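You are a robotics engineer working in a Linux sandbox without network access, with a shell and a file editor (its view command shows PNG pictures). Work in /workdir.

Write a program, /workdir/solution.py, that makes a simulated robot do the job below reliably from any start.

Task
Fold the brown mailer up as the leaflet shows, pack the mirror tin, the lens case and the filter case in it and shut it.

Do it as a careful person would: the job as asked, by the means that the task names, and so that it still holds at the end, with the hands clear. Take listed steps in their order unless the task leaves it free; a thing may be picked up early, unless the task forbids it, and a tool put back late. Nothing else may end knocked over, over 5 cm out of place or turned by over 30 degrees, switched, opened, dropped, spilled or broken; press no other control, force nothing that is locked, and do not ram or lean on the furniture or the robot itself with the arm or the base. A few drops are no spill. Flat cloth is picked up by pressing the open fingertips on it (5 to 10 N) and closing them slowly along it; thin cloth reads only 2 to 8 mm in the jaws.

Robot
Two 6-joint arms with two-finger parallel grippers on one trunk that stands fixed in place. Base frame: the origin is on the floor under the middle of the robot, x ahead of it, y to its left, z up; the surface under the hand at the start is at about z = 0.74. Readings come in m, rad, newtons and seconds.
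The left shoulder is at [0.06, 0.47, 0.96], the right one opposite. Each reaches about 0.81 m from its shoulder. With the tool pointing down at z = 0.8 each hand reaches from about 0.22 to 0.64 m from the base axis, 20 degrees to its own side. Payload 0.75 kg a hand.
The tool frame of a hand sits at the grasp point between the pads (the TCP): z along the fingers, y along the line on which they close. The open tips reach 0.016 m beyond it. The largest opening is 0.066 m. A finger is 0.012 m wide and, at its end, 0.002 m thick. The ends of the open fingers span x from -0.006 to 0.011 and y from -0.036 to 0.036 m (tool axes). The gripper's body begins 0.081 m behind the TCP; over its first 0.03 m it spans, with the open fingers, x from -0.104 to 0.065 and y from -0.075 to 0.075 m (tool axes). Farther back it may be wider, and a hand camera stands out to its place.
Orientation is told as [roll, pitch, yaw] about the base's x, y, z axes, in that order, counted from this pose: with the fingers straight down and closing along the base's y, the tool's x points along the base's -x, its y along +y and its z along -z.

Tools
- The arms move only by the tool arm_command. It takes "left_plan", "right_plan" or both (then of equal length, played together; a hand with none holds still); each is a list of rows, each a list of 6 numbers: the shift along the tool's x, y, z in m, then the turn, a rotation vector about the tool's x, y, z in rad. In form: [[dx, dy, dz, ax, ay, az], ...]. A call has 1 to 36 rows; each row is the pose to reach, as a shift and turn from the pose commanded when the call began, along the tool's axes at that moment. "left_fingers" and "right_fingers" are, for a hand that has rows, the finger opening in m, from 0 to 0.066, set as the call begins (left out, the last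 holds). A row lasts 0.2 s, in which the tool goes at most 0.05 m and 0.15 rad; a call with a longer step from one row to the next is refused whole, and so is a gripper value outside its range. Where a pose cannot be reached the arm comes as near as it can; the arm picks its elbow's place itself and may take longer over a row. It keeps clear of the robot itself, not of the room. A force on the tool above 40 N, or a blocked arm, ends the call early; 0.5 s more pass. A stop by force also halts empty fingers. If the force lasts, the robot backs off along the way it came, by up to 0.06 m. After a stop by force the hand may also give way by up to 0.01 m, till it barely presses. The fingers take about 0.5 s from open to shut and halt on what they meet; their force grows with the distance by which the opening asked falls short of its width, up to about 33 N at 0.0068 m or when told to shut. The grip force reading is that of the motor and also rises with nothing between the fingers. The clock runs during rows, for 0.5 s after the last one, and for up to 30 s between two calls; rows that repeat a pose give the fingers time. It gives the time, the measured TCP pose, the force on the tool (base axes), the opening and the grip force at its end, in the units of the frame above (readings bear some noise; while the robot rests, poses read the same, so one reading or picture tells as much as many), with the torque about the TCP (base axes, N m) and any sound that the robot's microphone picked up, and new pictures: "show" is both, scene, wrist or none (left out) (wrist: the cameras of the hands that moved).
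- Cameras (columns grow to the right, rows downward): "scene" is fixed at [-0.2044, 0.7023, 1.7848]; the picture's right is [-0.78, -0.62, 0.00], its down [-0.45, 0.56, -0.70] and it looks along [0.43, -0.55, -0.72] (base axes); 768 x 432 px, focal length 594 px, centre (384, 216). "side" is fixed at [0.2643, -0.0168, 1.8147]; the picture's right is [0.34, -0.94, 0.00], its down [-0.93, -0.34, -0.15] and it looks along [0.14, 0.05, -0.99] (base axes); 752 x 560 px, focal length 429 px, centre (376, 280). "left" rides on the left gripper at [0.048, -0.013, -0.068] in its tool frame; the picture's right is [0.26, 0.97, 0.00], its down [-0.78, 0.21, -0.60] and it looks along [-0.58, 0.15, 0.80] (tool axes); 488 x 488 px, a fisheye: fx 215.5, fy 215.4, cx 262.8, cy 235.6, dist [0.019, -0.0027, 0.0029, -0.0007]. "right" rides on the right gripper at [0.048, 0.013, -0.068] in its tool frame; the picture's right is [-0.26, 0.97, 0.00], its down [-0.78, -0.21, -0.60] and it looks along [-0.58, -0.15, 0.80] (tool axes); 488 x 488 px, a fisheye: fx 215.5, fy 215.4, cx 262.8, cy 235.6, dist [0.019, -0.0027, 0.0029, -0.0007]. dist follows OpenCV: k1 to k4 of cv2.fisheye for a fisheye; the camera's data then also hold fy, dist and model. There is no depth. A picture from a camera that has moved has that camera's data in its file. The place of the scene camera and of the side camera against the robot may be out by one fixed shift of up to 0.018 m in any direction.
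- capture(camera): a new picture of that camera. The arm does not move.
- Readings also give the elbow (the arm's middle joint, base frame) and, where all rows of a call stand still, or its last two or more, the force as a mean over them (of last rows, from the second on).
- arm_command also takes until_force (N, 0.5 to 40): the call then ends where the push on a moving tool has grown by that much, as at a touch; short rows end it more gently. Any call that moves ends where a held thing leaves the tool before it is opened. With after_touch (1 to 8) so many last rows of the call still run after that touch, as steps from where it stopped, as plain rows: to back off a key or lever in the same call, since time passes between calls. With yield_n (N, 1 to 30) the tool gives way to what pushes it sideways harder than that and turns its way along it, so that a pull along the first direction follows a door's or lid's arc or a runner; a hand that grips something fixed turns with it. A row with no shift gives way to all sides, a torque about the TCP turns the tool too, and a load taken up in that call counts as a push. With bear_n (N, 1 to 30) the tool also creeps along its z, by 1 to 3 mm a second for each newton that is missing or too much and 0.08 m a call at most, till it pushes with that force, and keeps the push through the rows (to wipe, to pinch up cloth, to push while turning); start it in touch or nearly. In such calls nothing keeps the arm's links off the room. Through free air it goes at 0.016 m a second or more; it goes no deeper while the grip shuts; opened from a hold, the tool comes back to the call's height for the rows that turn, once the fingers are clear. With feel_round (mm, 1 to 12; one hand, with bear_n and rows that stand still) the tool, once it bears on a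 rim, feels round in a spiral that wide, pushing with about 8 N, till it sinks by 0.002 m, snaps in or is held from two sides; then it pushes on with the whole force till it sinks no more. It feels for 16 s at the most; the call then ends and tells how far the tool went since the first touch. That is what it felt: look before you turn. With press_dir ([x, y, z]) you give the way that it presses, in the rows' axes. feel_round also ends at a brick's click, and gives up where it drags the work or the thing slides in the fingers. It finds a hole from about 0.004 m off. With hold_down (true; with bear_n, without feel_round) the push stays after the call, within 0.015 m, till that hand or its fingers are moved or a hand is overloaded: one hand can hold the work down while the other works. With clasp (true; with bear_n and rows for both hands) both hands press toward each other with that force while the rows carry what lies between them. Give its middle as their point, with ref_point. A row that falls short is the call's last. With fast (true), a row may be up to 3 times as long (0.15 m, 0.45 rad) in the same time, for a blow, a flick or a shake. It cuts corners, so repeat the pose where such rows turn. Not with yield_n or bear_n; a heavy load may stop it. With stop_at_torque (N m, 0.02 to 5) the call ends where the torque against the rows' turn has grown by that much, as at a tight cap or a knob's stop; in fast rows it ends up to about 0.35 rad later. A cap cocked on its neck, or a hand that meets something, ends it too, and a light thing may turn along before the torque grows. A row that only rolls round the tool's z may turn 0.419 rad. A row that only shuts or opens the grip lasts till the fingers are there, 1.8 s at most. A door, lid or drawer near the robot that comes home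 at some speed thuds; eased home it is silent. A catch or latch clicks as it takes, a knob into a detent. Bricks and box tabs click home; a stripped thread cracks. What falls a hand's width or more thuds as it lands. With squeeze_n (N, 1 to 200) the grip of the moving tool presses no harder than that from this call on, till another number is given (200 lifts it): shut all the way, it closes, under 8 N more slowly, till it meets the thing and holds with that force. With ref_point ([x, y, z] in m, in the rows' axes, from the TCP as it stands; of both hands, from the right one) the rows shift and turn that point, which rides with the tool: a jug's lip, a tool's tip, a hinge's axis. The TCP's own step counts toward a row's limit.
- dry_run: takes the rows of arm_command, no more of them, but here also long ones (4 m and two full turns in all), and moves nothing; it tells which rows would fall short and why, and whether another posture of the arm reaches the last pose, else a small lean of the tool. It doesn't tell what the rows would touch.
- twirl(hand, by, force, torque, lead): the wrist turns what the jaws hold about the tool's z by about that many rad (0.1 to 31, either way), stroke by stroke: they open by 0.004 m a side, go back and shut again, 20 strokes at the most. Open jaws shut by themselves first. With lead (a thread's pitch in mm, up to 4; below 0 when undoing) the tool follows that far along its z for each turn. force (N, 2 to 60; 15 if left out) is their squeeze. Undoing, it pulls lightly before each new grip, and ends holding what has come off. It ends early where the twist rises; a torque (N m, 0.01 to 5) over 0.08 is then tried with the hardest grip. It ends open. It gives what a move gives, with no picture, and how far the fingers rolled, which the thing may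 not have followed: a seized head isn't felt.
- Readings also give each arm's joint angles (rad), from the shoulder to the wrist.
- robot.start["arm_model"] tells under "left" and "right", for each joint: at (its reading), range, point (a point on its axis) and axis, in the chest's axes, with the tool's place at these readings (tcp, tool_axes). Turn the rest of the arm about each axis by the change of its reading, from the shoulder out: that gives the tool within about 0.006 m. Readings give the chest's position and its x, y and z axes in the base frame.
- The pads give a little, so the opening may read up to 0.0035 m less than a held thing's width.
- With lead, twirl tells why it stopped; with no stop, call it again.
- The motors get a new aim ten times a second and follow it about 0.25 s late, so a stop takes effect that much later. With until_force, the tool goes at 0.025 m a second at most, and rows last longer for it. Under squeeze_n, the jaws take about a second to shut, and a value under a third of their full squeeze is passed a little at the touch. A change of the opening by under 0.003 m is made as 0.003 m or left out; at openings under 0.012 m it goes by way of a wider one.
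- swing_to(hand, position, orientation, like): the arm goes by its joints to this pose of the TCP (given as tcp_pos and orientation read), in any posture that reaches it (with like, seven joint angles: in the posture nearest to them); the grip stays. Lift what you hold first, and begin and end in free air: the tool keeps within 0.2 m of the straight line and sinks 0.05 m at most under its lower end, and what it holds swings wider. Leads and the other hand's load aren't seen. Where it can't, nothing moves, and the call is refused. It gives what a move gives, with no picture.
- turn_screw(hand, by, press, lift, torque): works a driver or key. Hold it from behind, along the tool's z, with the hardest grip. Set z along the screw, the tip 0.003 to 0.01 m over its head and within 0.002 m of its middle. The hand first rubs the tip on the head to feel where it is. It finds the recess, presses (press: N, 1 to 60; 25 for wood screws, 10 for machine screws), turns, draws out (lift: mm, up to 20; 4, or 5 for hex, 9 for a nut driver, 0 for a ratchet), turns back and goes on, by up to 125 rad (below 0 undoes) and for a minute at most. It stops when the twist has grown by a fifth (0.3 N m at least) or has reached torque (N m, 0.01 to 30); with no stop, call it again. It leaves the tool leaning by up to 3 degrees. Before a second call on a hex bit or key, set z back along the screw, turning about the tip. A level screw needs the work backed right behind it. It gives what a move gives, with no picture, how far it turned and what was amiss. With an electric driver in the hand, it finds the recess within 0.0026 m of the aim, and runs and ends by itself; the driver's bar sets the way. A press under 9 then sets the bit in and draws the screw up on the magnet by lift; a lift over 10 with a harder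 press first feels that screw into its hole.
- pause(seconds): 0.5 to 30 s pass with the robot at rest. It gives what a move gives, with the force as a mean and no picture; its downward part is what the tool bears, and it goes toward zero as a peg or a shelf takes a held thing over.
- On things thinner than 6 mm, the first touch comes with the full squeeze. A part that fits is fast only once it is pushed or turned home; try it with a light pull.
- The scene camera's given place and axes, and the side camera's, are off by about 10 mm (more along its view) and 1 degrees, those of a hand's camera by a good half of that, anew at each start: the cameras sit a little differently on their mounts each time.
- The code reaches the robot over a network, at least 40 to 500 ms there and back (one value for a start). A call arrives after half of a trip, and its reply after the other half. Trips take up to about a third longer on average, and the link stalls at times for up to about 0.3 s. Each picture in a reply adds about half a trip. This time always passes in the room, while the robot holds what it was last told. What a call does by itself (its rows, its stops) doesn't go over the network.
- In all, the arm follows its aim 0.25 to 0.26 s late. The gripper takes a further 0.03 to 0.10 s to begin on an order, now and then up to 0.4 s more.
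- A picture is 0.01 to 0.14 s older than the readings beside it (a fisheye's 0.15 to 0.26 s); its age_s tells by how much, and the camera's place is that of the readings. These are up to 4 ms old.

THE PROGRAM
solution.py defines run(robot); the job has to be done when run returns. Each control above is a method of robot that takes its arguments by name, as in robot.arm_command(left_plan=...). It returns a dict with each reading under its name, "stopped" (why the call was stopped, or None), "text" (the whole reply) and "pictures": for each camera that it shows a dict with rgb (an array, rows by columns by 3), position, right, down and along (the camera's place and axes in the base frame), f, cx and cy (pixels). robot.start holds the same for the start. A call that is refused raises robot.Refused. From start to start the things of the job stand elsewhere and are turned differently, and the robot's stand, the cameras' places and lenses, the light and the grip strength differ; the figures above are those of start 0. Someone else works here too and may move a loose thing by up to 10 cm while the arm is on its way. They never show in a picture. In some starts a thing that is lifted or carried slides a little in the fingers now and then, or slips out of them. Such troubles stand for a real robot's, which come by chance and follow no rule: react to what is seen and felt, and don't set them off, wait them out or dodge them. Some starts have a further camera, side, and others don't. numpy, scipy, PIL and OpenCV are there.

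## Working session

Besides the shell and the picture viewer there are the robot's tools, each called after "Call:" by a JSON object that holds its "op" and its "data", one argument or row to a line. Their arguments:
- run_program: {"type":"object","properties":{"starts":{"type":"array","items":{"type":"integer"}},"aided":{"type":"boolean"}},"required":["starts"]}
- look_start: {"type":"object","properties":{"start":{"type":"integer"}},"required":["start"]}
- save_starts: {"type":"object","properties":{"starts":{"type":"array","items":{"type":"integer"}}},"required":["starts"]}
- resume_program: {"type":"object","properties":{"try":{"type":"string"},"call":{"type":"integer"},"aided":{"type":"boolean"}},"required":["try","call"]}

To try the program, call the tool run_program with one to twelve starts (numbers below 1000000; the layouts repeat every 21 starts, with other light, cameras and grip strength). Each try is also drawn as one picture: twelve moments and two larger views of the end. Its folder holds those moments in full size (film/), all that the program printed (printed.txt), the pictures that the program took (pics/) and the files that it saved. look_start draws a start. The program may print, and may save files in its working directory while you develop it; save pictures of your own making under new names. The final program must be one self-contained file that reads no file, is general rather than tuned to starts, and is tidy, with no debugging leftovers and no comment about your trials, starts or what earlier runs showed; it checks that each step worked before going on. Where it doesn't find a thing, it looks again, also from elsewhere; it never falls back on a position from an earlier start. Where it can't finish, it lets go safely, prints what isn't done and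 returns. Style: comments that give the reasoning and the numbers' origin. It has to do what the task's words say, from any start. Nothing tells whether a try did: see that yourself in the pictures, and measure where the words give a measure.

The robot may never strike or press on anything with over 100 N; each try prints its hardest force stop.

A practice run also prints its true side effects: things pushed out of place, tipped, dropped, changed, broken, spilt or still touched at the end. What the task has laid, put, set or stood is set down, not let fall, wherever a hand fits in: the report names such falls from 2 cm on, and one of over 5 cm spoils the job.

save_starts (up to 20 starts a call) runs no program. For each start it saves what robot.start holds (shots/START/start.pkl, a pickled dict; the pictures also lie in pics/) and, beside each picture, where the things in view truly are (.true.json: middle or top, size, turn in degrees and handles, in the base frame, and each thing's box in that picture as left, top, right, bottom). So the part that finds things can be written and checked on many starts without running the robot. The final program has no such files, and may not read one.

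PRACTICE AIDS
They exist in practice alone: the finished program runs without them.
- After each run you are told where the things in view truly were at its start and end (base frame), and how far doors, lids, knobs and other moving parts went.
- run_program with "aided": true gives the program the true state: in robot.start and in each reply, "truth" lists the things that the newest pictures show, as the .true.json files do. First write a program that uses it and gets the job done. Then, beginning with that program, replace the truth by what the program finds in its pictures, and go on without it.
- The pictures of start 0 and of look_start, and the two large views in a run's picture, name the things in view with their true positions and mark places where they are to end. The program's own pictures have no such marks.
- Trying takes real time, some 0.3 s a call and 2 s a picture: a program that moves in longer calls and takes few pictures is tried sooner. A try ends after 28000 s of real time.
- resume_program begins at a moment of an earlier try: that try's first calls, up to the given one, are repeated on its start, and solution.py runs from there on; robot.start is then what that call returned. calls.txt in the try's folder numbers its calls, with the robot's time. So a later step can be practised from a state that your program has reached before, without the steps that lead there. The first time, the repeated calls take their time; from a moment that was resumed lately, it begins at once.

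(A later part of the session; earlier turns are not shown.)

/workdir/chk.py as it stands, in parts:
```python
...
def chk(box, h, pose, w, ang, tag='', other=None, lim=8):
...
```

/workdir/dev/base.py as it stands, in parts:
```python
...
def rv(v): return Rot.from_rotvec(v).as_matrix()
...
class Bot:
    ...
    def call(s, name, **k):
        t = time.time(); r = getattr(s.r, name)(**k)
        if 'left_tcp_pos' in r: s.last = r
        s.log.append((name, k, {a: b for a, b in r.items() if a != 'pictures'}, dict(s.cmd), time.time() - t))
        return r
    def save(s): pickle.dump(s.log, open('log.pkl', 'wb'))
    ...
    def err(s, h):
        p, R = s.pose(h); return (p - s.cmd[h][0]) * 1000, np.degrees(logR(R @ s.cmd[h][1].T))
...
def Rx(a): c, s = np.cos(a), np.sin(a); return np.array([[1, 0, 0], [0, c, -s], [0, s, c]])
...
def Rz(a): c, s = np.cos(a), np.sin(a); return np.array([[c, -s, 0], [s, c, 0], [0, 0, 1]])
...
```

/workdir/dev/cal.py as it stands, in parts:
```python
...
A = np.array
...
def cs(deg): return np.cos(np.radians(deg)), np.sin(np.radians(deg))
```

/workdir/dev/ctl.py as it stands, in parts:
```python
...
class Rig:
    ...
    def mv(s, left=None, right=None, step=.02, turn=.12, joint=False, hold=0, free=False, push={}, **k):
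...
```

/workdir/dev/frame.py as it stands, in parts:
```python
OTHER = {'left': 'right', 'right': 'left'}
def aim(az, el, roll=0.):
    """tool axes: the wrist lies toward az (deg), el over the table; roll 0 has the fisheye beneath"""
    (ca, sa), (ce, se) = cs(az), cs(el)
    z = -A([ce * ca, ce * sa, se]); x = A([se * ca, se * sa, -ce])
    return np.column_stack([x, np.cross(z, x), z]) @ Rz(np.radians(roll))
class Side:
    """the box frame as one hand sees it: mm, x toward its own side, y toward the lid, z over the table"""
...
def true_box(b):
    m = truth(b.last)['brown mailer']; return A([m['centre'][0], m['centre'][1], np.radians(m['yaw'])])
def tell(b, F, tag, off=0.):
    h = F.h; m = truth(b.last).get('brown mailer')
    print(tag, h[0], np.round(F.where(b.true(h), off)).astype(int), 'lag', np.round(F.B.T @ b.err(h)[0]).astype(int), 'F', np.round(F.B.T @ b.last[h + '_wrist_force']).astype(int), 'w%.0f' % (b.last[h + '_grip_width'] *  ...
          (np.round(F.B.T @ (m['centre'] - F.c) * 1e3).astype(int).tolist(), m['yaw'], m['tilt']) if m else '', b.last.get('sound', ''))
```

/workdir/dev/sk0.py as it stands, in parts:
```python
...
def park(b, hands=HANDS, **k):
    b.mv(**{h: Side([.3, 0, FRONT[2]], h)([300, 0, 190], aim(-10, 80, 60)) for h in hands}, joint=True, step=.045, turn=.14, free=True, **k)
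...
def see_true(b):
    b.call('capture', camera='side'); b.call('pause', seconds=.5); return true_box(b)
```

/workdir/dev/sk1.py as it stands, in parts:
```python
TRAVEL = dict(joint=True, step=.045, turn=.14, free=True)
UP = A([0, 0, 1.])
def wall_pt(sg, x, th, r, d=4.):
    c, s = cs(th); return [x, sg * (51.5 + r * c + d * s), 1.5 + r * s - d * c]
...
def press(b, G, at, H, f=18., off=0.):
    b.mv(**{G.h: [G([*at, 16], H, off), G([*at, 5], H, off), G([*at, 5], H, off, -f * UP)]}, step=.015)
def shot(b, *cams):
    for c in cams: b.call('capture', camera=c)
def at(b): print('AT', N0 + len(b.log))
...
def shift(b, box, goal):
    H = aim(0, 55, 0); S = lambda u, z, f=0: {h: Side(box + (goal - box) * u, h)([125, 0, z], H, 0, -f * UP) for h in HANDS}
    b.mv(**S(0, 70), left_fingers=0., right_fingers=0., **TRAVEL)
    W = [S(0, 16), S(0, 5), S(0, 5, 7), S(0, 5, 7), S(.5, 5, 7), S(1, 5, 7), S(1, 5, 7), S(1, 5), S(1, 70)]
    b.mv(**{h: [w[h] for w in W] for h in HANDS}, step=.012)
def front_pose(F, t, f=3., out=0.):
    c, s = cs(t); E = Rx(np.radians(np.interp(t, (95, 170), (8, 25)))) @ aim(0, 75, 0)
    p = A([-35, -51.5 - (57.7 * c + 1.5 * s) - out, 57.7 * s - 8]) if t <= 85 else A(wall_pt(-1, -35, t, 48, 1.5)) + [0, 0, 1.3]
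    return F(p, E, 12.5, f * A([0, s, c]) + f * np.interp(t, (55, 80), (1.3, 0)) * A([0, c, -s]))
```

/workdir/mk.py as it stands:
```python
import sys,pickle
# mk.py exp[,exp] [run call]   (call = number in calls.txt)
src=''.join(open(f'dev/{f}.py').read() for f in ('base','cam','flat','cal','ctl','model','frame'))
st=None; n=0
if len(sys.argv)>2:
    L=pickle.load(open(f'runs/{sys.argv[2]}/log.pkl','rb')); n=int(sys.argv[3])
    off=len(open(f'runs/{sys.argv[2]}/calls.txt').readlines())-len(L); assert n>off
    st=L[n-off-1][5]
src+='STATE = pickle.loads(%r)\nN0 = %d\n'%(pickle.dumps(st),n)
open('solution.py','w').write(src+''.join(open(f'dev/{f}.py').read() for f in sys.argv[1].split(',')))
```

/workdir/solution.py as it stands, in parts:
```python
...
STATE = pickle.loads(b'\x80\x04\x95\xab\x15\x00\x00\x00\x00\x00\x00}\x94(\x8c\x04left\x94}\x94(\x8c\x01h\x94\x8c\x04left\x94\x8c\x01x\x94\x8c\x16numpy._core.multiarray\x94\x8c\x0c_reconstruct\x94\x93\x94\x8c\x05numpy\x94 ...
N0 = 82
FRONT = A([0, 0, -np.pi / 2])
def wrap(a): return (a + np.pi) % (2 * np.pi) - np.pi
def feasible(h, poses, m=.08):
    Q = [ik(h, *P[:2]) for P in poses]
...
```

```bash
cd /workdir
cat > dev/e.py <<'EOF'
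def run(robot):
    b = Rig(robot, STATE); see = lambda: see_true(b)
    try:
        box = see()
        F = Side(box, 'right'); F.c[2] -= .002; x = 22
        E = lambda t: Rx(np.radians(t)) @ aim(0, 90, 0)
        b.mv(right=F([x, -119, 110], E(8), 33), right_fingers=.066, **TRAVEL); b.mv(right=F([x, -119, 15], E(8), 33), step=.03)
        b.mv(right=[F([x, -117, 0], E(8), 33, -2.5 * UP)] * 2 + [F([x, -107.5, 0], E(8), 33, -2.5 * UP)], step=.005); tell(b, F, 'in', 33)
        P = lambda t, f: F([x, -74.5, 2], E(t), 0, -f * UP)
        b.mv(right=[P(4, 5), P(2, 8), P(2, 18)], hold=2, step=.005); tell(b, F, 'land', 33); tell(b, F, 'land', -33); print(np.round(b.err('right')[1], 1), b.last['right_torque'])
        b.mv(right=P(2, 18), right_fingers=.0605, hold=3); tell(b, F, 'shut', 31); print(b.last['right_finger_force'], b.last['right_grip_width'])
        for t in (-3, -8, -14, -20, -26):
            b.mv(right=F([x, -43.5, 3], E(t), -31, -20 * UP), turn=.05); tell(b, F, 'lever', 31); print(b.last['right_finger_force'], b.last['right_grip_width'])
        shot(b, 'right'); at(b)
        b.mv(right=F([x, -43.5, 3], E(-26), -31, -5 * UP), right_fingers=.066, hold=2); b.mv(right=F([x, -50, 70], E(-10), -31)); tell(b, F, 'end'); park(b); see(); at(b)
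    finally: b.save()
EOF
python3 mk.py sk0,sk1,e 023_start9 82
```

```text
(no output)
```

Call:
{"op": "resume_program", "data": {
  "try": "023_start9",
  "call": 82,
  "aided": true
}}

```text
start 9: the program ran to its end; ended at 178 s after 18 calls; force stops 0; side effects: none; picture: runs/025_start9/film.png
truly, at the start (base frame, m): brown mailer middle [0.367, 0.065, 0.741], turned -97.0 degrees; mirror tin middle [0.365, 0.356, 0.748], turned 42.0 degrees; brown mailer inside top [0.371, 0.064, 0.743], turned -97.0 degrees; lens case middle [0.554, 0.258, 0.748], turned -77.0 degrees; filter case middle [0.257, -0.204, 0.748], turned 59.0 degrees; brown mailer right wall top middle [0.349, -0.089, 0.741], turned to -0.0 degrees (shut 90.0, open 0.0); brown mailer right outer wall middle [0.352, -0.057, 0.741], turned to -0.0 degrees (shut 90.0, open 0.0); brown mailer right inner wall middle [0.345, -0.12, 0.741], turned to -0.0 degrees (shut 90.0, open 0.0); brown mailer right front ear middle [0.275, -0.037, 0.741], turned to -0.0 degrees (shut 90.0, open 0.0); brown mailer right back ear middle [0.432, -0.056, 0.741], turned to 0.0 degrees (shut 90.0, open 0.0); brown mailer right lid wing middle [0.513, -0.056, 0.741], turned to 0.0 degrees (shut 90.0, open 0.0); brown mailer front wall middle [0.287, 0.074, 0.741], turned to 0.0 degrees (shut 90.0, open 0.0); brown mailer back wall middle [0.447, 0.055, 0.741], turned to -0.0 degrees (shut 90.0, open 0.0); brown mailer left inner wall middle [0.389, 0.25, 0.741], turned to -0.0 degrees (shut 90.0, open 0.0); brown mailer left wall top middle [0.385, 0.219, 0.741], turned to -0.0 degrees (shut 90.0, open 0.0); brown mailer lid middle [0.525, 0.046, 0.741], turned to -0.0 degrees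 (shut 90.0, open 0.0)
truly, at the end (base frame, m): brown mailer middle [0.366, 0.0, 0.741], turned -90.0 degrees; mirror tin middle [0.365, 0.356, 0.748], turned 42.0 degrees; brown mailer inside top [0.37, 0.0, 0.743], turned -90.0 degrees; lens case middle [0.554, 0.258, 0.748], turned -77.0 degrees; filter case middle [0.362, -0.379, 0.748], turned 21.0 degrees; brown mailer left inner wall middle [0.367, 0.186, 0.742], turned to 0.0 degrees (shut 90.0, open 0.0); brown mailer right inner wall middle [0.366, -0.187, 0.742], turned to 0.0 degrees (shut 90.0, open 0.0); brown mailer right lid wing middle [0.427, -0.103, 0.849], turned to 15.8 degrees (shut 90.0, open 0.0); brown mailer left lid wing middle [0.433, 0.103, 0.849], turned to 0.3 degrees (shut 90.0, open 0.0); brown mailer left wall top middle [0.367, 0.154, 0.742], turned to 0.9 degrees (shut 90.0, open 0.0); brown mailer right wall top middle [0.366, -0.155, 0.742], turned to 0.3 degrees (shut 90.0, open 0.0); acetone dropper middle [0.265, -0.502, 0.785], turned -90.0 degrees; brown mailer left outer wall middle [0.367, 0.122, 0.742], turned to 0.1 degrees (shut 90.0, open 0.0); brown mailer left front ear middle [0.287, 0.112, 0.742], turned to 0.7 degrees (shut 90.0, open 0.0); brown mailer right outer wall middle [0.366, -0.123, 0.742], turned to 0.2 degrees (shut 90.0, open 0.0); brown mailer right front ear middle [0.287, -0.113, 0.742], turned to 0.0 degrees (shut 90.0, open 0.0)
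truly, parts that move: brown mailer right wall top turns from 90 (shut) to 0 (open) degrees: -0 at the start, -0 to 0.3 on the way, 0.3 at the end; brown mailer right outer wall turns from 90 (shut) to 0 (open) degrees: -0 at the start, -0 to 0.3 on the way, 0.2 at the end; brown mailer right inner wall turns from 90 (shut) to 0 (open) degrees: -0 at the start, -0 to -0 on the way, 0 at the end; brown mailer right front ear turns from 90 (shut) to 0 (open) degrees: -0 at the start, -0 to -0 on the way, 0 at the end; brown mailer right back ear turns from 90 (shut) to 0 (open) degrees: 0 at the start, -1.1 to 0 on the way, -1 at the end; brown mailer right lid wing turns from 90 (shut) to 0 (open) degrees: 0 at the start, 0 to 15.8 on the way, 15.8 at the end; brown mailer front wall turns from 90 (shut) to 0 (open) degrees: 0 at the start, 0 to 10.7 on the way, 0.1 at the end; brown mailer back wall turns from 90 (shut) to 0 (open) degrees: -0 at the start, -0 to 80.3 on the way, 79.9 at the end
in r [  21 -116    2] lag [-2 -8  1] F [ 8 -6  9] w66 bw=80 lfe=1 l=5 rbe=-1 rlw=16 ([0, 0, 4], -90.0, 0) 
land r [  21 -115    1] lag [-2 -8  0] F [ 6 -7 21] w65 bw=80 lfe=1 l=5 rbe=-1 rlw=16 ([0, 0, 3], -90.0, 0) 
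land r [ 20 -49   3] lag [-2 -8  0] F [ 6 -7 21] w65 bw=80 lfe=1 l=5 rbe=-1 rlw=16 ([0, 0, 3], -90.0, 0) 
[-0.4  0.3  0.6] [-0.09, -0.63, -0.08]
shut r [  21 -112    1] lag [-1 -6  0] F [-2 -5 24] w61 bw=80 lfe=1 l=5 rbe=-1 rlw=16 ([0, 0, 3], -90.0, 0) 
2.8 0.0612
lever r [  21 -111    6] lag [-1 -6  0] F [ 5 -5 20] w61 bw=80 fw=5 lfe=1 l=5 rbe=-1 rlw=16 ([0, 0, 3], -90.0, 0) 
3.2 0.0612
lever r [  21 -111   12] lag [-2 -6  0] F [ 4 -5 21] w61 bw=80 fw=11 lbe=-1 lfe=1 l=5 rbe=-1 rlw=16 ([0, 0, 3], -90.0, 0) 
2.5 0.0609
lever r [  21 -108   18] lag [-1 -5  0] F [ 4 -5 19] w59 bw=80 lbe=-1 lfe=1 l=5 rbe=-1 rlw=16 ([0, 0, 3], -90.0, 0) 
0.1 0.0591
lever r [  22 -106   25] lag [-1 -4  0] F [ 4 -4 21] w59 bw=80 lbe=-1 lfe=1 l=5 rbe=-1 rlw=16 ([0, 0, 3], -90.0, 0) 
0.0 0.0588
lever r [  21 -104   31] lag [-2 -5  0] F [ 3 -4 20] w59 bw=80 lbe=-1 lfe=1 l=5 rbe=-1 rlw=16 ([0, 0, 3], -90.0, 0) 
0.0 0.0588
AT 95
end r [ 22 -81  76] lag [ 0 -1  0] F [-7  4 -2] w66 bw=80 lfe=1 l=5 rbe=-1 rlw=16 ([1, 2, 3], -90.0, 0) 
AT 100
```

```bash
cd /workdir && python3 - <<'EOF'
s=open('dev/sk1.py').read(); s=s[:s.index('def front_pose')]
s+='''def lever(b, F, hinge, out, r, R, top, f=20., squeeze=15):
    """R: upright hand; one tip stands inside the crease, the other takes the flap's edge"""
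    h = F.h; o = A([*out, 0.]); k = np.sign(o @ R[:, 1]); H = A([*hinge, 0.]); a = min(8., (66 - r) / 2); E = lambda t: rv(np.cross(UP, o) * np.radians(t)) @ R
    P = lambda z, t, f=0: F(H - o * a + UP * z, E(t), -33 * k, -f * UP)
    b.mv(**{h: P(100, 2), h + '_fingers': .066}, **TRAVEL); b.mv(**{h: P(25, 2)}, step=.03); b.mv(**{h: P(9, 2)}, hold=1); tell(b, F, 'over', -33 * k)
    b.mv(**{h: [P(3, 2.2), P(3, 2.2, f)]}, hold=1, step=.005); tell(b, F, 'land', -33 * k)
    b.mv(**{h: P(3, 2.2, f), h + '_fingers': r / 1000 - .004}, hold=5, squeeze_n=squeeze); w = b.last[h + '_grip_width'] * 500; tell(b, F, 'shut%.0f' % b.last[h + '_finger_force'], -w * k)
    b.mv(**{h: F(H - o * (a - 33 + w) + 3 * UP, E(-top), -w * k, -f * UP)}, turn=.06, hold=3); tell(b, F, 'lever%.0f' % b.last[h + '_finger_force'], -w * k)
    b.mv(**{h: F(H - o * (a - 33 + w) + 3 * UP, E(-top / 3), -w * k, -f / 2 * UP)}, turn=.1)
    b.mv(**{h: [P(3, -top / 3), P(3, -top / 3), P(60, -top / 3)], h + '_fingers': .066}, squeeze_n=200); tell(b, F, 'up', -33 * k)
def front_pose(F, t, f=3., out=0.):
    c, s = cs(t); E = Rx(np.radians(np.interp(t, (30, 80, 100, 170), (15, 12, 12, 25)))) @ aim(0, 80, 0); under = np.interp(t, (12, 45), (10, 8))
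    p = A([-40, -51.5 - (57.7 * c + 1.5 * s) - out + under * .22, 57.7 * s - under]) if t <= 85 else A(wall_pt(-1, -40, t, 48, 1.5)) + [0, 0, 1.3]
    return F(p, E, 15, f * np.interp(t, (12, 40), (0, 1)) * A([0, s, c]) + f * np.interp(t, (45, 80), (1.7, 0)) * A([0, c, -s]))
'''
open('dev/sk1.py','w').write(s)
EOF
cat > t17.py <<'EOF'
exec(open('chk.py').read()); exec(open('dev/sk1.py').read())
box=[.38,0,-np.pi/2]; F=Side(box,'right'); G=Side(box,'left')
H=G([149,0,5],aim(0,52,0))
for t,o in ((12,10),(12,0),(28,0),(60,0),(85,0),(100,0),(130,0),(160,0),(174,0)):
    ang=dict(back=80,lid=3,wingR=16,front=t); P=front_pose(F,t,0,o)
    chk(box,'right',P,30,ang,t,(H,66),lim=6)
for t in (-25,-33):
  chk(box,'right',F([22,-47,3],Rx(np.radians(t))@aim(0,90,0),-31),62,dict(back=80,lid=3,wingR=16,front=30),t)
EOF
python3 t17.py
```

```text
12 [ 1.2  0.8  1.4 -0.3  0.7 -0.2] f+/table 1, f-/front -1@-0, rail/stand -1, hands 77
12 [ 1.2  0.8  1.4 -0.3  0.7 -0.2] f+/table 1, f+/front 1@10, f-/front 1@-0, hands 72
28 [ 1.2  0.8  1.3 -0.3  0.8 -0.2] f+/front 1@8, hands 79
60 [ 1.2  0.8  1.3 -0.2  0.8 -0.3] f+/front 1@8, hands 56
85 [ 1.1  0.8  1.2 -0.1  0.9 -0.4] f+/front -1@0, hands 36
100 [ 1.1  0.8  1.2 -0.1  0.9 -0.4] f+/front -0@0, hands 29
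130 [ 1.1  0.8  1.2 -0.2  0.9 -0.4] f+/front 0@-0, hands 19
160 [ 1.1  0.9  1.2 -0.4  0.8 -0.3] f+/front 0@0, hands 12
174 [ 1.1  0.9  1.2 -0.5  0.7 -0.2] f+/base 5@0, f+/front -0@0, hands 18
-25 [ 0.9  1.   1.   0.3  1.5 -0.7] f+/front 1@0, f-/table 2
-33 [ 0.9  1.1  0.8  0.4  1.6 -0.7] f+/front 5@0, f-/table 2, rail/lid 3@129, body/tuck -0@225
```

```bash
cd /workdir && python3 - <<'EOF'
s=open('dev/sk1.py').read()
s=s.replace("return F(p, E, 15, f *","return F(p, E, 33 if t < 100 else 12, f *").replace("-40, ","-30, ").replace("aim(0, 80, 0); under","aim(0, 78, 0); under")
open('dev/sk1.py','w').write(s)
EOF
cat > dev/e.py <<'EOF'
def run(robot):
    b = Rig(robot, STATE); see = lambda: see_true(b)
    try:
        box = see()
        F = Side(box, 'right'); F.c[2] -= .002
        lever(b, F, (22, -51.5), (0, -1), 57.7, aim(0, 90, 0), 30); box = true_box(b); at(b)
        F = Side(box, 'right'); G = Side(box, 'left'); F.c[2] -= .002; H2 = aim(0, 52, 0); P = front_pose(F, 12, 0, 8)
        b.mv(left=G([149, 0, 90], H2), right=(P[0] + .05 * UP, P[1]), left_fingers=.066, **TRAVEL); press(b, G, (149, 0), H2, 20); b.mv(right=P, step=.015); tell(b, F, 'down', 33)
        for ts in ((12, 12, 20, 28), (36, 45, 55, 65), (75, 85, 95)):
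            b.mv(right=[front_pose(F, t) for t in ts], step=.008); tell(b, F, 'push', 33)
        b.mv(right=front_pose(F, 115), right_fingers=.024); tell(b, F, 'push', 12)
        b.mv(right=[front_pose(F, t) for t in (130, 142, 155, 165, 174)], step=.008); tell(b, F, 'push', 12)
        shot(b, 'scene'); b.call('pause', seconds=5); tell(b, F, 'held', 12)
        W = [front_pose(F, t, 0) for t in (160, 145, 130, 115, 100)] + [F([-30, -64, 50], aim(-45, 72, 0) @ Rz(.75), 12), F([-30, -64, 100], aim(-45, 72, 0) @ Rz(.75), 12)]
        W[-2] = (W[-3][0] + F.B @ [0, -.022, 0], W[-3][1]); W[-1] = (W[-2][0] + .05 * UP, W[-2][1])
        b.mv(right=W, step=.012); tell(b, F, 'back', 12)
        b.mv(left=G([149, 0, 70], H2)); park(b); see(); tell(b, F, 'end'); at(b)
    finally: b.save()
EOF
python3 mk.py sk0,sk1,e 023_start9 82
```

```text
(no output)
```

Call:
{"op": "resume_program", "data": {
  "try": "023_start9",
  "call": 82,
  "aided": true
}}

```text
start 9: the program ran to its end; ended at 202 s after 25 calls; force stops 0; side effects: none; picture: runs/026_start9/film.png
truly, at the start (base frame, m): brown mailer middle [0.367, 0.065, 0.741], turned -97.0 degrees; mirror tin middle [0.365, 0.356, 0.748], turned 42.0 degrees; brown mailer inside top [0.371, 0.064, 0.743], turned -97.0 degrees; lens case middle [0.554, 0.258, 0.748], turned -77.0 degrees; filter case middle [0.257, -0.204, 0.748], turned 59.0 degrees; brown mailer right wall top middle [0.349, -0.089, 0.741], turned to -0.0 degrees (shut 90.0, open 0.0); brown mailer right outer wall middle [0.352, -0.057, 0.741], turned to -0.0 degrees (shut 90.0, open 0.0); brown mailer right inner wall middle [0.345, -0.12, 0.741], turned to -0.0 degrees (shut 90.0, open 0.0); brown mailer right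 front ear middle [0.275, -0.037, 0.741], turned to -0.0 degrees (shut 90.0, open 0.0); brown mailer right back ear middle [0.432, -0.056, 0.741], turned to 0.0 degrees (shut 90.0, open 0.0); brown mailer right lid wing middle [0.513, -0.056, 0.741], turned to 0.0 degrees (shut 90.0, open 0.0); brown mailer front wall middle [0.287, 0.074, 0.741], turned to 0.0 degrees (shut 90.0, open 0.0); brown mailer back wall middle [0.447, 0.055, 0.741], turned to -0.0 degrees (shut 90.0, open 0.0); brown mailer left inner wall middle [0.389, 0.25, 0.741], turned to -0.0 degrees (shut 90.0, open 0.0); brown mailer left wall top middle [0.385, 0.219, 0.741], turned to -0.0 degrees (shut 90.0, open 0.0); brown mailer lid middle [0.525, 0.046, 0.741], turned to -0.0 degrees (shut 90.0, open 0.0)
truly, at the end (base frame, m): brown mailer middle [0.381, 0.004, 0.742], turned -85.0 degrees; mirror tin middle [0.365, 0.356, 0.748], turned 42.0 degrees; brown mailer inside top [0.385, 0.005, 0.743], turned -85.0 degrees; lens case middle [0.554, 0.258, 0.748], turned -77.0 degrees; filter case middle [0.362, -0.379, 0.748], turned 21.0 degrees; brown mailer left inner wall middle [0.364, 0.19, 0.742], turned to 0.5 degrees (shut 90.0, open 0.0); brown mailer left lid wing middle [0.441, 0.113, 0.848], turned to 0.3 degrees (shut 90.0, open 0.0); brown mailer right inner wall middle [0.398, -0.181, 0.742], turned to 0.0 degrees (shut 90.0, open 0.0); brown mailer left wall top middle [0.367, 0.158, 0.742], turned to 0.0 degrees (shut 90.0, open 0.0); brown mailer left front ear middle [0.31, 0.11, 0.768], turned to -17.3 degrees (shut 90.0, open 0.0); brown mailer right front ear middle [0.331, -0.112, 0.768], turned to -17.3 degrees (shut 90.0, open 0.0); acetone dropper middle [0.265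, -0.502, 0.785], turned -90.0 degrees; brown mailer right wall top middle [0.395, -0.15, 0.742], turned to 0.2 degrees (shut 90.0, open 0.0); brown mailer right lid wing middle [0.454, -0.092, 0.849], turned to 15.8 degrees (shut 90.0, open 0.0); brown mailer left outer wall middle [0.37, 0.126, 0.741], turned to -0.0 degrees (shut 90.0, open 0.0); brown mailer left back ear middle [0.428, 0.121, 0.768], turned to -1.0 degrees (shut 90.0, open 0.0)
truly, parts that move: brown mailer right wall top turns from 90 (shut) to 0 (open) degrees: -0 at the start, -0 to 0.3 on the way, 0.2 at the end; brown mailer right outer wall turns from 90 (shut) to 0 (open) degrees: -0 at the start, -0 to 0.5 on the way, 0.5 at the end; brown mailer right inner wall turns from 90 (shut) to 0 (open) degrees: -0 at the start, -0 to -0 on the way, 0 at the end; brown mailer right front ear turns from 90 (shut) to 0 (open) degrees: -0 at the start, -41.7 to -0 on the way, -17.3 at the end; brown mailer right back ear turns from 90 (shut) to 0 (open) degrees: 0 at the start, -1.1 to 0 on the way, -1 at the end; brown mailer right lid wing turns from 90 (shut) to 0 (open) degrees: 0 at the start, 0 to 15.8 on the way, 15.8 at the end; brown mailer front wall turns from 90 (shut) to 0 (open) degrees: 0 at the start, 0 to 152.4 on the way, 83.9 at the end; brown mailer back wall turns from 90 (shut) to 0 (open) degrees: -0 at the start, -0 to 80.3 on the way, 78.3 at the end
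over r [ 21 -48  10] lag [-1  0  1] F [2 0 2] w66 bw=80 lfe=1 l=5 rbe=-1 rlw=16 ([0, 0, 4], -90.0, 0) 
land r [ 23 -49   2] lag [ 1 -1 -1] F [ 0  0 27] w66 bw=80 lfe=1 l=5 rbe=-1 rlw=16 ([0, 0, 3], -90.0, 0) 
shut14 r [ 22 -50   4] lag [ 0 -1  1] F [-7  2 15] w63 bw=80 lfe=1 l=5 rbe=-1 rlw=16 ([0, -1, 3], -90.0, 0) 
lever6 r [ 23 -51   2] lag [ 1 -2 -1] F [ 6 -4 22] w57 bw=80 fw=33 lbe=-1 lfe=1 l=5 rbe=-1 rlw=16 ([0, 0, 3], -90.0, 0) 
up r [ 22 -47  59] lag [ 0  1 -1] F [ 0  0 -3] w66 bw=79 fw=12 lfe=1 l=5 rbe=-1 rlw=16 ([-1, 4, 3], -90.0, 0) 
AT 92
down r [ -30 -115    3] lag [ 0 -1  1] F [0 0 1] w66 bw=79 fw=12 lbe=-1 lfe=1 lwt=1 l=5 ([1, 1, 4], -90.0, 0) 
push r [ -28 -100   14] lag [ 2  1 -5] F [ 0 -5 -4] w66 bw=79 fw=22 lbe=-1 lfe=1 lwt=1 l=5 ([1, 2, 5], -90.0, 1) 
push r [-28 -79  42] lag [ 1 -3 -2] F [ 9 -9  1] w66 bw=79 fw=51 lbe=-1 lfe=1 low=3 lwt=3 l=5 ([2, 8, 16], -87.0, 6) 
push r [-30 -51  49] lag [ 0 -2 -2] F [ 7 -8  2] w66 bw=79 fw=84 lbe=-1 lfe=-1 low=3 lwt=1 l=5 ([2, 9, 10], -87.0, 4) 
push r [-28 -33  44] lag [ 2  0 -3] F [-5  1 -1] w24 bw=79 fw=106 lbe=-1 lfe=-1 l=5 ([3, 10, 4], -87.0, 0) 
push r [-33  -6  28] lag [-3 -2 18] F [ 15 -12  26] w24 bw=79 fw=144 lbe=-1 lfe=-11 l=5 rfe=-10 ([0, 16, 3], -86.0, 0) 
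held r [-33  -2  23] lag [-3  1 14] F [ 7 -3 18] w23 bw=79 fw=152 lbe=-1 lfe=-42 l=5 rfe=-42 ([0, 16, 3], -86.0, 0) 
back r [-31 -69  99] lag [-1 -2 -2] F [ 0 -2 -4] w24 bw=79 fw=84 lbe=-1 lfe=-17 lwt=1 l=5 rfe=-17 ([0, 16, 4], -86.0, 0) 
end r [302 -68 192] lag [0 0 0] F [-3  4 -1] w24 lbe=-1 lfe=-17 rfe=-17 rlw=16 ([-2, 13, 4], -85.0, 0) 
AT 107
```

```bash
cd /workdir
cat >> dev/sk1.py <<'EOF'
def ear_pose(F, sg, wall, a, w, rho=33., f=0.):
    """the inner finger of a hand from the side on the ear's outer face"""
    c, s = cs(a); M = Rx(np.radians(sg * (wall - 90))); gap = np.interp(a, (-30, 25, 60, 130, 170), (14, 5, 2, 1.5, 1.5))
    p = A([90 + rho * c + gap * s, sg * (-rho * s + gap * c), 32])
    return F(A([0, sg * 51.5, 1.5]) + M @ p, M @ aim(0, 26, 0), sg * w / 2, f * A([-s, -sg * c, 0]))
def ear(b, F, sg, wall, a0=0):
    h = F.h; w = 54; P = lambda a, f=0, **k: ear_pose(F, sg, wall, a, w, f=f, **k); S = P(a0 - 12)
    out = lambda P, d, z=0: (P[0] - P[1][:, 2] * d + UP * z, P[1])
    b.mv(**{h: out(S, .06, .03), h + '_fingers': w / 1000}, **TRAVEL); b.mv(**{h: S})
    for T in ((10, 30, 50, 70, 90), (110, 130, 150)): b.mv(**{h: [P(a, 1.5) for a in T]}, step=.01); tell(b, F, 'ear', sg * w / 2)
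    M = Rx(np.radians(sg * (wall - 90))); C = F(A([0, sg * 51.5, 1.5]) + M @ [60, -sg * 1.5, 32], M @ aim(0, 26, 0))
    b.mv(**{h: C, h + '_fingers': .002}, step=.007, hold=8, squeeze_n=15); tell(b, F, 'pinch')
    b.mv(**{h: [C, C, P(130), P(110), P(90), out(P(80), .06)], h + '_fingers': w / 1000}, step=.012, squeeze_n=200); tell(b, F, 'free')
EOF
cat > t17.py <<'EOF'
exec(open('chk.py').read()); exec(open('dev/sk1.py').read())
box=[.38,0,-np.pi/2]; F=Side(box,'right'); G=Side(box,'left')
H=G([20,-15,5],aim(-5,64,0))
for sg,n,wall in((-1,'fearR',84),(1,'bearR',79)):
  for a in (-20,30,90,130,150):
    ang=dict(back=79,lid=5,wingR=16,front=84); ang[n]=a; P=ear_pose(F,sg,wall,a,54)
    chk(box,'right',P,54,ang,a,(H,0),lim=7)
  M = Rx(np.radians(sg * (wall - 90))); C = F(A([0, sg * 51.5, 1.5]) + M @ [60, -sg * 1.5, 32], M @ aim(0, 26, 0)); ang[n]=178
  chk(box,'right',C,6,ang,'pinch',(H,0),lim=7)
chk(box,'left',H,0,ang,'hold')
EOF
python3 t17.py
```

```text
-20 [0.7 0.6 2.4 2.2 1.1 3.1] f-/fearR -1@14, fish/table 4, hands 141
30 [ 0.6  0.6  2.3  2.1  1.  -3.1] f-/fearR 0@-0, hands 137
90 [ 0.6  0.7  2.2  2.1  1.  -3. ] f-/fearR -1@0, hands 108
130 [ 0.7  0.7  2.1  2.2  0.9 -3. ] f-/fearR -1@0, hands 86
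150 [ 0.7  0.7  2.2  2.2  0.9 -3. ] f-/fearR -1@0, hands 78
pinch [ 0.7  0.7  2.1  2.2  0.9 -2.9] f+/front -0@-0, f+/fearR 1@0, f-/front 3@-0, f-/fearR 2@-0, hands 78
-20 [ 0.3  0.9  1.5  1.4  1.1 -2.1] f+/bearR -1@14, fish/table 3, hands 157
30 [ 0.4  0.9  1.7  1.5  1.1 -2.2] f+/bearR 0@-0, hands 146
90 [ 0.4  0.8  1.7  1.6  1.  -2.2] f+/bearR -1@0, hands 113
130 [ 0.5  0.9  1.6  1.6  1.  -2.2] f+/bearR -1@0, hands 94
150 [ 0.5  0.9  1.6  1.6  1.  -2.2] f+/bearR -1@0, rail/wingR 5@97, hands 90
pinch [ 0.5  0.9  1.6  1.6  1.  -2.2] f+/back 3@0, f+/lid 6@28, f+/bearR 2@-0, f+/wingR -1@69, f-/back 0@0, f-/lid 3@28, f-/bearR 1@0, f-/wingR 3@32, rail/wingR 3@97, hands 94
hold [ 0.9  0.7  1.6  0.5  0.5 -1. ] f+/table 3, f-/table 3, f-/front 4@76, rail/lid 7@97, fish/front 8@78, fish/fearL 5@78
```

```bash
cd /workdir && python3 - <<'EOF'
s=open('dev/sk1.py').read(); s=s[:s.index('def ear_pose')]
s+='''def ear_pose(F, sg, wall, a, w, rho=33., f=0.):
    """the inner finger of a hand from the side on the ear's outer face; a=None: both fingers about wall and ear"""
    M = Rx(np.radians(sg * (wall - 90))); z, R = (36, aim(0, 26, 0)) if sg > 0 else (30, aim(0, 58, 0)); o = A([0, sg * 51.5, 1.5])
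    if a is None: return F(o + M @ [63, -sg * 1.5, z], M @ R)
    c, s = cs(a); gap = np.interp(a, (-30, 25, 60, 130, 170), (14, 5, 2, 1.5, 1.5)) + (sg < 0) * np.interp(a, (0, 40, 90, 150), (2, 8, 2, 0))
    return F(o + M @ [90 + rho * c + gap * s, sg * (-rho * s + gap * c), z], M @ R, sg * w / 2, f * A([-s, -sg * c, 0]))
def ear(b, F, sg, wall, a0=0):
    h = F.h; w = 54; P = lambda a, f=0, **k: ear_pose(F, sg, wall, a, w, f=f, **k); S = P(a0 - 12)
    out = lambda P, d, z=0: (P[0] - P[1][:, 2] * d + UP * z, P[1])
    b.mv(**{h: out(S, .06, .03), h + '_fingers': w / 1000}, **TRAVEL); b.mv(**{h: S})
    for T in ((10, 30, 50, 70, 90), (110, 130, 150)): b.mv(**{h: [P(a, 1.5) for a in T]}, step=.01); tell(b, F, 'ear', sg * w / 2)
    C = P(None); b.mv(**{h: C, h + '_fingers': .002}, step=.007, hold=8, squeeze_n=15); tell(b, F, 'pinch')
    b.mv(**{h: [C, C, P(130), P(110), P(90), out(P(80), .06)], h + '_fingers': w / 1000}, step=.012, squeeze_n=200); tell(b, F, 'free')
'''
open('dev/sk1.py','w').write(s)
EOF
cat > t17.py <<'EOF'
exec(open('chk.py').read()); exec(open('dev/sk1.py').read())
box=[.38,0,-np.pi/2]; F=Side(box,'right'); G=Side(box,'left')
H=G([22,-12,5],aim(0,58,0))
for sg,n,wall in((-1,'fearR',84),(1,'bearR',79)):
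  for a in (-20,30,90,150,None):
    ang=dict(back=79,lid=5,wingR=16,front=84); ang[n]=a or 178; P=ear_pose(F,sg,wall,a,54)
    chk(box,'right',P,54 if a else 6,ang,a,(H,0),lim=6)
chk(box,'left',H,0,ang,'hold')
EOF
python3 t17.py
cat > dev/e.py <<'EOF'
def run(robot):
    b = Rig(robot, STATE); see = lambda: see_true(b)
    try:
        shift(b, see(), A([.38, 0, -np.pi / 2])); park(b)
        for h in ('right', 'left'):
            box = see(); F = Side(box, h); G = Side(box, OTHER[h]); F.c[2] -= .002 * (h == 'right'); H = aim(0, 58, 0)
            b.mv(**{G.h: G([22, -12, 110], H), G.h + '_fingers': 0.}, **TRAVEL); press(b, G, (22, -12), H, 16)
            ear(b, F, -1, 84, -17); ear(b, F, 1, 78)
            b.mv(**{G.h: G([22, -12, 110], H)}, step=.03); park(b); see(); tell(b, F, 'end'); at(b)
        shot(b, 'scene')
    finally: b.save()
EOF
python3 mk.py sk0,sk1,e 026_start9 107
```

```text
-20 [ 0.9  0.4  2.3  1.6  0.3 -2.3] f-/fearR -1@16, hands 105
30 [ 0.8  0.4  2.2  1.4  0.3 -2.1] f-/fearR 3@12, hands 97
90 [ 0.8  0.5  2.   1.2  0.3 -1.9] f-/fearR -1@2, hands 64
150 [ 0.9  0.5  2.   1.1  0.3 -1.7] f-/fearR -1@0, hands 43
None [ 0.9  0.5  2.   1.   0.3 -1.7] f+/front -0@-0, f+/fearR 1@0, f-/front 3@0, f-/fearR 2@0, hands 40
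-20 [ 0.3  0.9  1.5  1.4  1.1 -2.1] f+/bearR -1@14, hands 159
30 [ 0.4  0.8  1.7  1.5  1.1 -2.2] f+/bearR 0@-0, hands 150
90 [ 0.4  0.8  1.7  1.6  1.  -2.2] f+/bearR -1@-0, hands 117
150 [ 0.5  0.9  1.6  1.6  1.  -2.2] f+/bearR -1@0, rail/wingR 5@97, hands 93
None [ 0.5  0.9  1.6  1.6  1.  -2.2] f+/back 3@0, f+/lid 5@22, f+/bearR 2@-0, f+/wingR -1@80, f-/back -0@0, f-/lid 2@24, f-/bearR 1@0, f-/wingR 3@26, hands 99
hold [ 0.8  0.7  1.6  0.8  0.5 -1.4] f+/table 2, f-/table 2, rail/lid 0@97, rail/wingL -0@97
```

Call:
{"op": "resume_program", "data": {
  "try": "026_start9",
  "call": 107,
  "aided": true
}}

```text
start 9: the program crashed; ended at 230 s after 13 calls; force stops 1, the hardest at 41 N; side effects: optics mailer is still touched; optics mailer right front ear is still touched; optics mailer lid is still touched; picture: runs/027_start9/film.png
truly, at the start (base frame, m): brown mailer middle [0.367, 0.065, 0.741], turned -97.0 degrees; mirror tin middle [0.365, 0.356, 0.748], turned 42.0 degrees; brown mailer inside top [0.371, 0.064, 0.743], turned -97.0 degrees; lens case middle [0.554, 0.258, 0.748], turned -77.0 degrees; filter case middle [0.257, -0.204, 0.748], turned 59.0 degrees; brown mailer right wall top middle [0.349, -0.089, 0.741], turned to -0.0 degrees (shut 90.0, open 0.0); brown mailer right outer wall middle [0.352, -0.057, 0.741], turned to -0.0 degrees (shut 90.0, open 0.0); brown mailer right inner wall middle [0.345, -0.12, 0.741], turned to -0.0 degrees (shut 90.0, open 0.0); brown mailer right front ear middle [0.275, -0.037, 0.741], turned to -0.0 degrees (shut 90.0, open 0.0); brown mailer right back ear middle [0.432, -0.056, 0.741], turned to 0.0 degrees (shut 90.0, open 0.0); brown mailer right lid wing middle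 [0.513, -0.056, 0.741], turned to 0.0 degrees (shut 90.0, open 0.0); brown mailer front wall middle [0.287, 0.074, 0.741], turned to 0.0 degrees (shut 90.0, open 0.0); brown mailer back wall middle [0.447, 0.055, 0.741], turned to -0.0 degrees (shut 90.0, open 0.0); brown mailer left inner wall middle [0.389, 0.25, 0.741], turned to -0.0 degrees (shut 90.0, open 0.0); brown mailer left wall top middle [0.385, 0.219, 0.741], turned to -0.0 degrees (shut 90.0, open 0.0); brown mailer lid middle [0.525, 0.046, 0.741], turned to -0.0 degrees (shut 90.0, open 0.0)
truly, at the end (base frame, m): brown mailer middle [0.398, 0.012, 0.742], turned -78.0 degrees; mirror tin middle [0.365, 0.356, 0.748], turned 42.0 degrees; brown mailer inside top [0.402, 0.012, 0.744], turned -78.0 degrees; lens case middle [0.554, 0.258, 0.748], turned -77.0 degrees; filter case middle [0.362, -0.379, 0.748], turned 21.0 degrees; brown mailer right front ear middle [0.385, -0.104, 0.769], turned to 25.5 degrees (shut 90.0, open 0.0); brown mailer front wall middle [0.353, 0.002, 0.771], turned to 99.5 degrees (shut 90.0, open 0.0); brown mailer back wall middle [0.457, 0.024, 0.77], turned to 74.0 degrees (shut 90.0, open 0.0); brown mailer right outer wall middle [0.424, -0.108, 0.742], turned to -2.1 degrees (shut 90.0, open 0.0); brown mailer left front ear middle [0.323, 0.109, 0.77], turned to -17.3 degrees (shut 90.0, open 0.0); brown mailer left outer wall middle [0.373, 0.131, 0.742], turned to 1.0 degrees (shut 90.0, open 0.0); brown mailer right wall top middle [0.431, -0.14, 0.741], turned to 2.1 degrees (shut 90.0, open 0.0); brown mailer left back ear middle [0.433, 0.134, 0.768], turned to -1.0 degrees (shut 90.0, open 0.0); brown mailer right inner wall middle [0.438, -0.171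, 0.742], turned to 0.0 degrees (shut 90.0, open 0.0); brown mailer lid middle [0.474, 0.029, 0.847], turned to 4.7 degrees (shut 90.0, open 0.0); brown mailer left wall top middle [0.366, 0.163, 0.742], turned to 0.3 degrees (shut 90.0, open 0.0)
truly, parts that move: brown mailer right wall top turns from 90 (shut) to 0 (open) degrees: -0 at the start, -0 to 2.2 on the way, 2.1 at the end; brown mailer right outer wall turns from 90 (shut) to 0 (open) degrees: -0 at the start, -2.1 to 0.5 on the way, -2.1 at the end; brown mailer right inner wall turns from 90 (shut) to 0 (open) degrees: -0 at the start, -0 to -0 on the way, 0 at the end; brown mailer right front ear turns from 90 (shut) to 0 (open) degrees: -0 at the start, -41.7 to 25.5 on the way, 25.5 at the end; brown mailer right back ear turns from 90 (shut) to 0 (open) degrees: 0 at the start, -1.1 to 0 on the way, -1 at the end; brown mailer right lid wing turns from 90 (shut) to 0 (open) degrees: 0 at the start, 0 to 15.8 on the way, 15.8 at the end; brown mailer front wall turns from 90 (shut) to 0 (open) degrees: 0 at the start, 0 to 152.4 on the way, 99.5 at the end; brown mailer back wall turns from 90 (shut) to 0 (open) degrees: -0 at the start, -0 to 80.3 on the way, 74 at the end
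ear r [103 -20  31] lag [ 8  2 -4] F [19 -8  6] w53 bw=75 fw=97 lbe=-1 lfe=-17 l=5 rfe=26 row=-1 rwt=1 ([-7, 14, 4], -80.0, 0) 
Traceback (most recent call last):
  File "solution.py", line 528, in run
    ear(b, F, -1, 84, -17); ear(b, F, 1, 78)
    ~~~^^^^^^^^^^^^^^^^^^^
  File "solution.py", line 518, in ear
    for T in ((10, 30, 50, 70, 90), (110, 130, 150)): b.mv(**{h: [P(a, 1.5) for a in T]}, step=.01); tell(b, F, 'ear', sg * w / 2)
                                                      ~~~~^^^^^^^^^^^^^^^^^^^^^^^^^^^^^^^^^^^^^^^^^
  File "solution.py", line 328, in mv
    if odd or r['stopped']: s.save(); raise RuntimeError('%d %s %s' % (len(s.log), odd, r['stopped']))
                                      ^^^^^^^^^^^^^^^^^^^^^^^^^^^^^^^^^^^^^^^^^^^^^^^^^^^^^^^^^^^^^^^^
RuntimeError: 13 [] stopped in row 5 (right hand): the force on the tool passed its limit at 41 N (the readings are from after the stop); the commanded pose is now the measured one
```

```bash
cd /workdir
sed -i 's/else (30, aim(0, 58, 0))/else (24, aim(0, 42, 0))/; s/(2, 8, 2, 0))/(1, 4, 1, 0))/' dev/sk1.py
cat > t17.py <<'EOF'
exec(open('chk.py').read()); exec(open('dev/sk1.py').read())
box=[.38,0,-np.pi/2]; F=Side(box,'right'); G=Side(box,'left')
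H=G([22,-13,5],aim(0,58,0))
for sg,n,wall in((-1,'fearR',84),):
  for a in (-20,30,90,150,None):
    ang=dict(back=79,lid=5,wingR=16,front=84); ang[n]=a or 178; P=ear_pose(F,sg,wall,a,54)
    chk(box,'right',P,54 if a else 6,ang,a,(H,30),lim=6)
chk(box,'left',H,30,ang,'hold')
EOF
python3 t17.py
cat > dev/e.py <<'EOF'
def run(robot):
    b = Rig(robot, STATE); see = lambda: see_true(b)
    try:
        for h in ('right', 'left'):
            box = see(); F = Side(box, h); G = Side(box, OTHER[h]); F.c[2] -= .002 * (h == 'right'); H = aim(0, 58, 0)
            b.mv(**{G.h: G([22, -13, 110], H), G.h + '_fingers': 0.03}, **TRAVEL); press(b, G, (22, -13), H, 16); tell(b, G, 'hold')
            ear(b, F, -1, 84, -17); ear(b, F, 1, 76)
            b.mv(**{G.h: G([22, -13, 110], H)}, step=.03); park(b); see(); tell(b, F, 'end'); at(b)
        shot(b, 'scene')
    finally: b.save()
EOF
grep -n "" runs/027_start9/calls.txt | sed -n 108,116p | cut -c1-100;  python3 mk.py sk0,sk1,e 027_start9 112
```

```text
-20 [ 0.8  0.5  2.4  2.2  0.6 -3. ] f-/fearR -1@18, hands 140
30 [ 0.7  0.5  2.3  2.   0.6 -2.9] f-/fearR 1@16, hands 134
90 [ 0.7  0.6  2.1  1.9  0.6 -2.7] f-/fearR -1@-0, hands 103
150 [ 0.8  0.6  2.1  2.   0.5 -2.7] f-/fearR -1@-0, hands 76
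None [ 0.8  0.6  2.1  2.   0.5 -2.7] f+/front -0@-0, f+/fearR 1@-0, f-/front 3@0, f-/fearR 2@0, hands 74
hold [ 0.8  0.7  1.6  0.8  0.5 -1.4] f+/table 2, f-/table 2, f-/front -1@66, f-/fearL 4@80, rail/lid 1@97, rail/wingL 1@97
108:108 202.0 s capture
109:109 203.1 s pause
110:110 206.6 s arm_command
111:111 210.9 s arm_command
112:112 214.1 s arm_command
113:113 214.2 s capture
114:114 215.3 s pause
115:115 218.1 s arm_command
116:116 220.6 s arm_command
```

```bash
cd /workdir && sed -i 's/else (24, aim(0, 42, 0))/else (22, aim(3, 48, 0))/' dev/sk1.py && python3 t17.py | head -2 && python3 mk.py sk0,sk1,e 027_start9 112
```

```text
-20 [ 0.8  0.5  2.3  2.   0.5 -2.8] f-/fearR -1@14, hands 126
30 [ 0.7  0.5  2.2  1.8  0.5 -2.7] f-/fearR -0@16, hands 119
```

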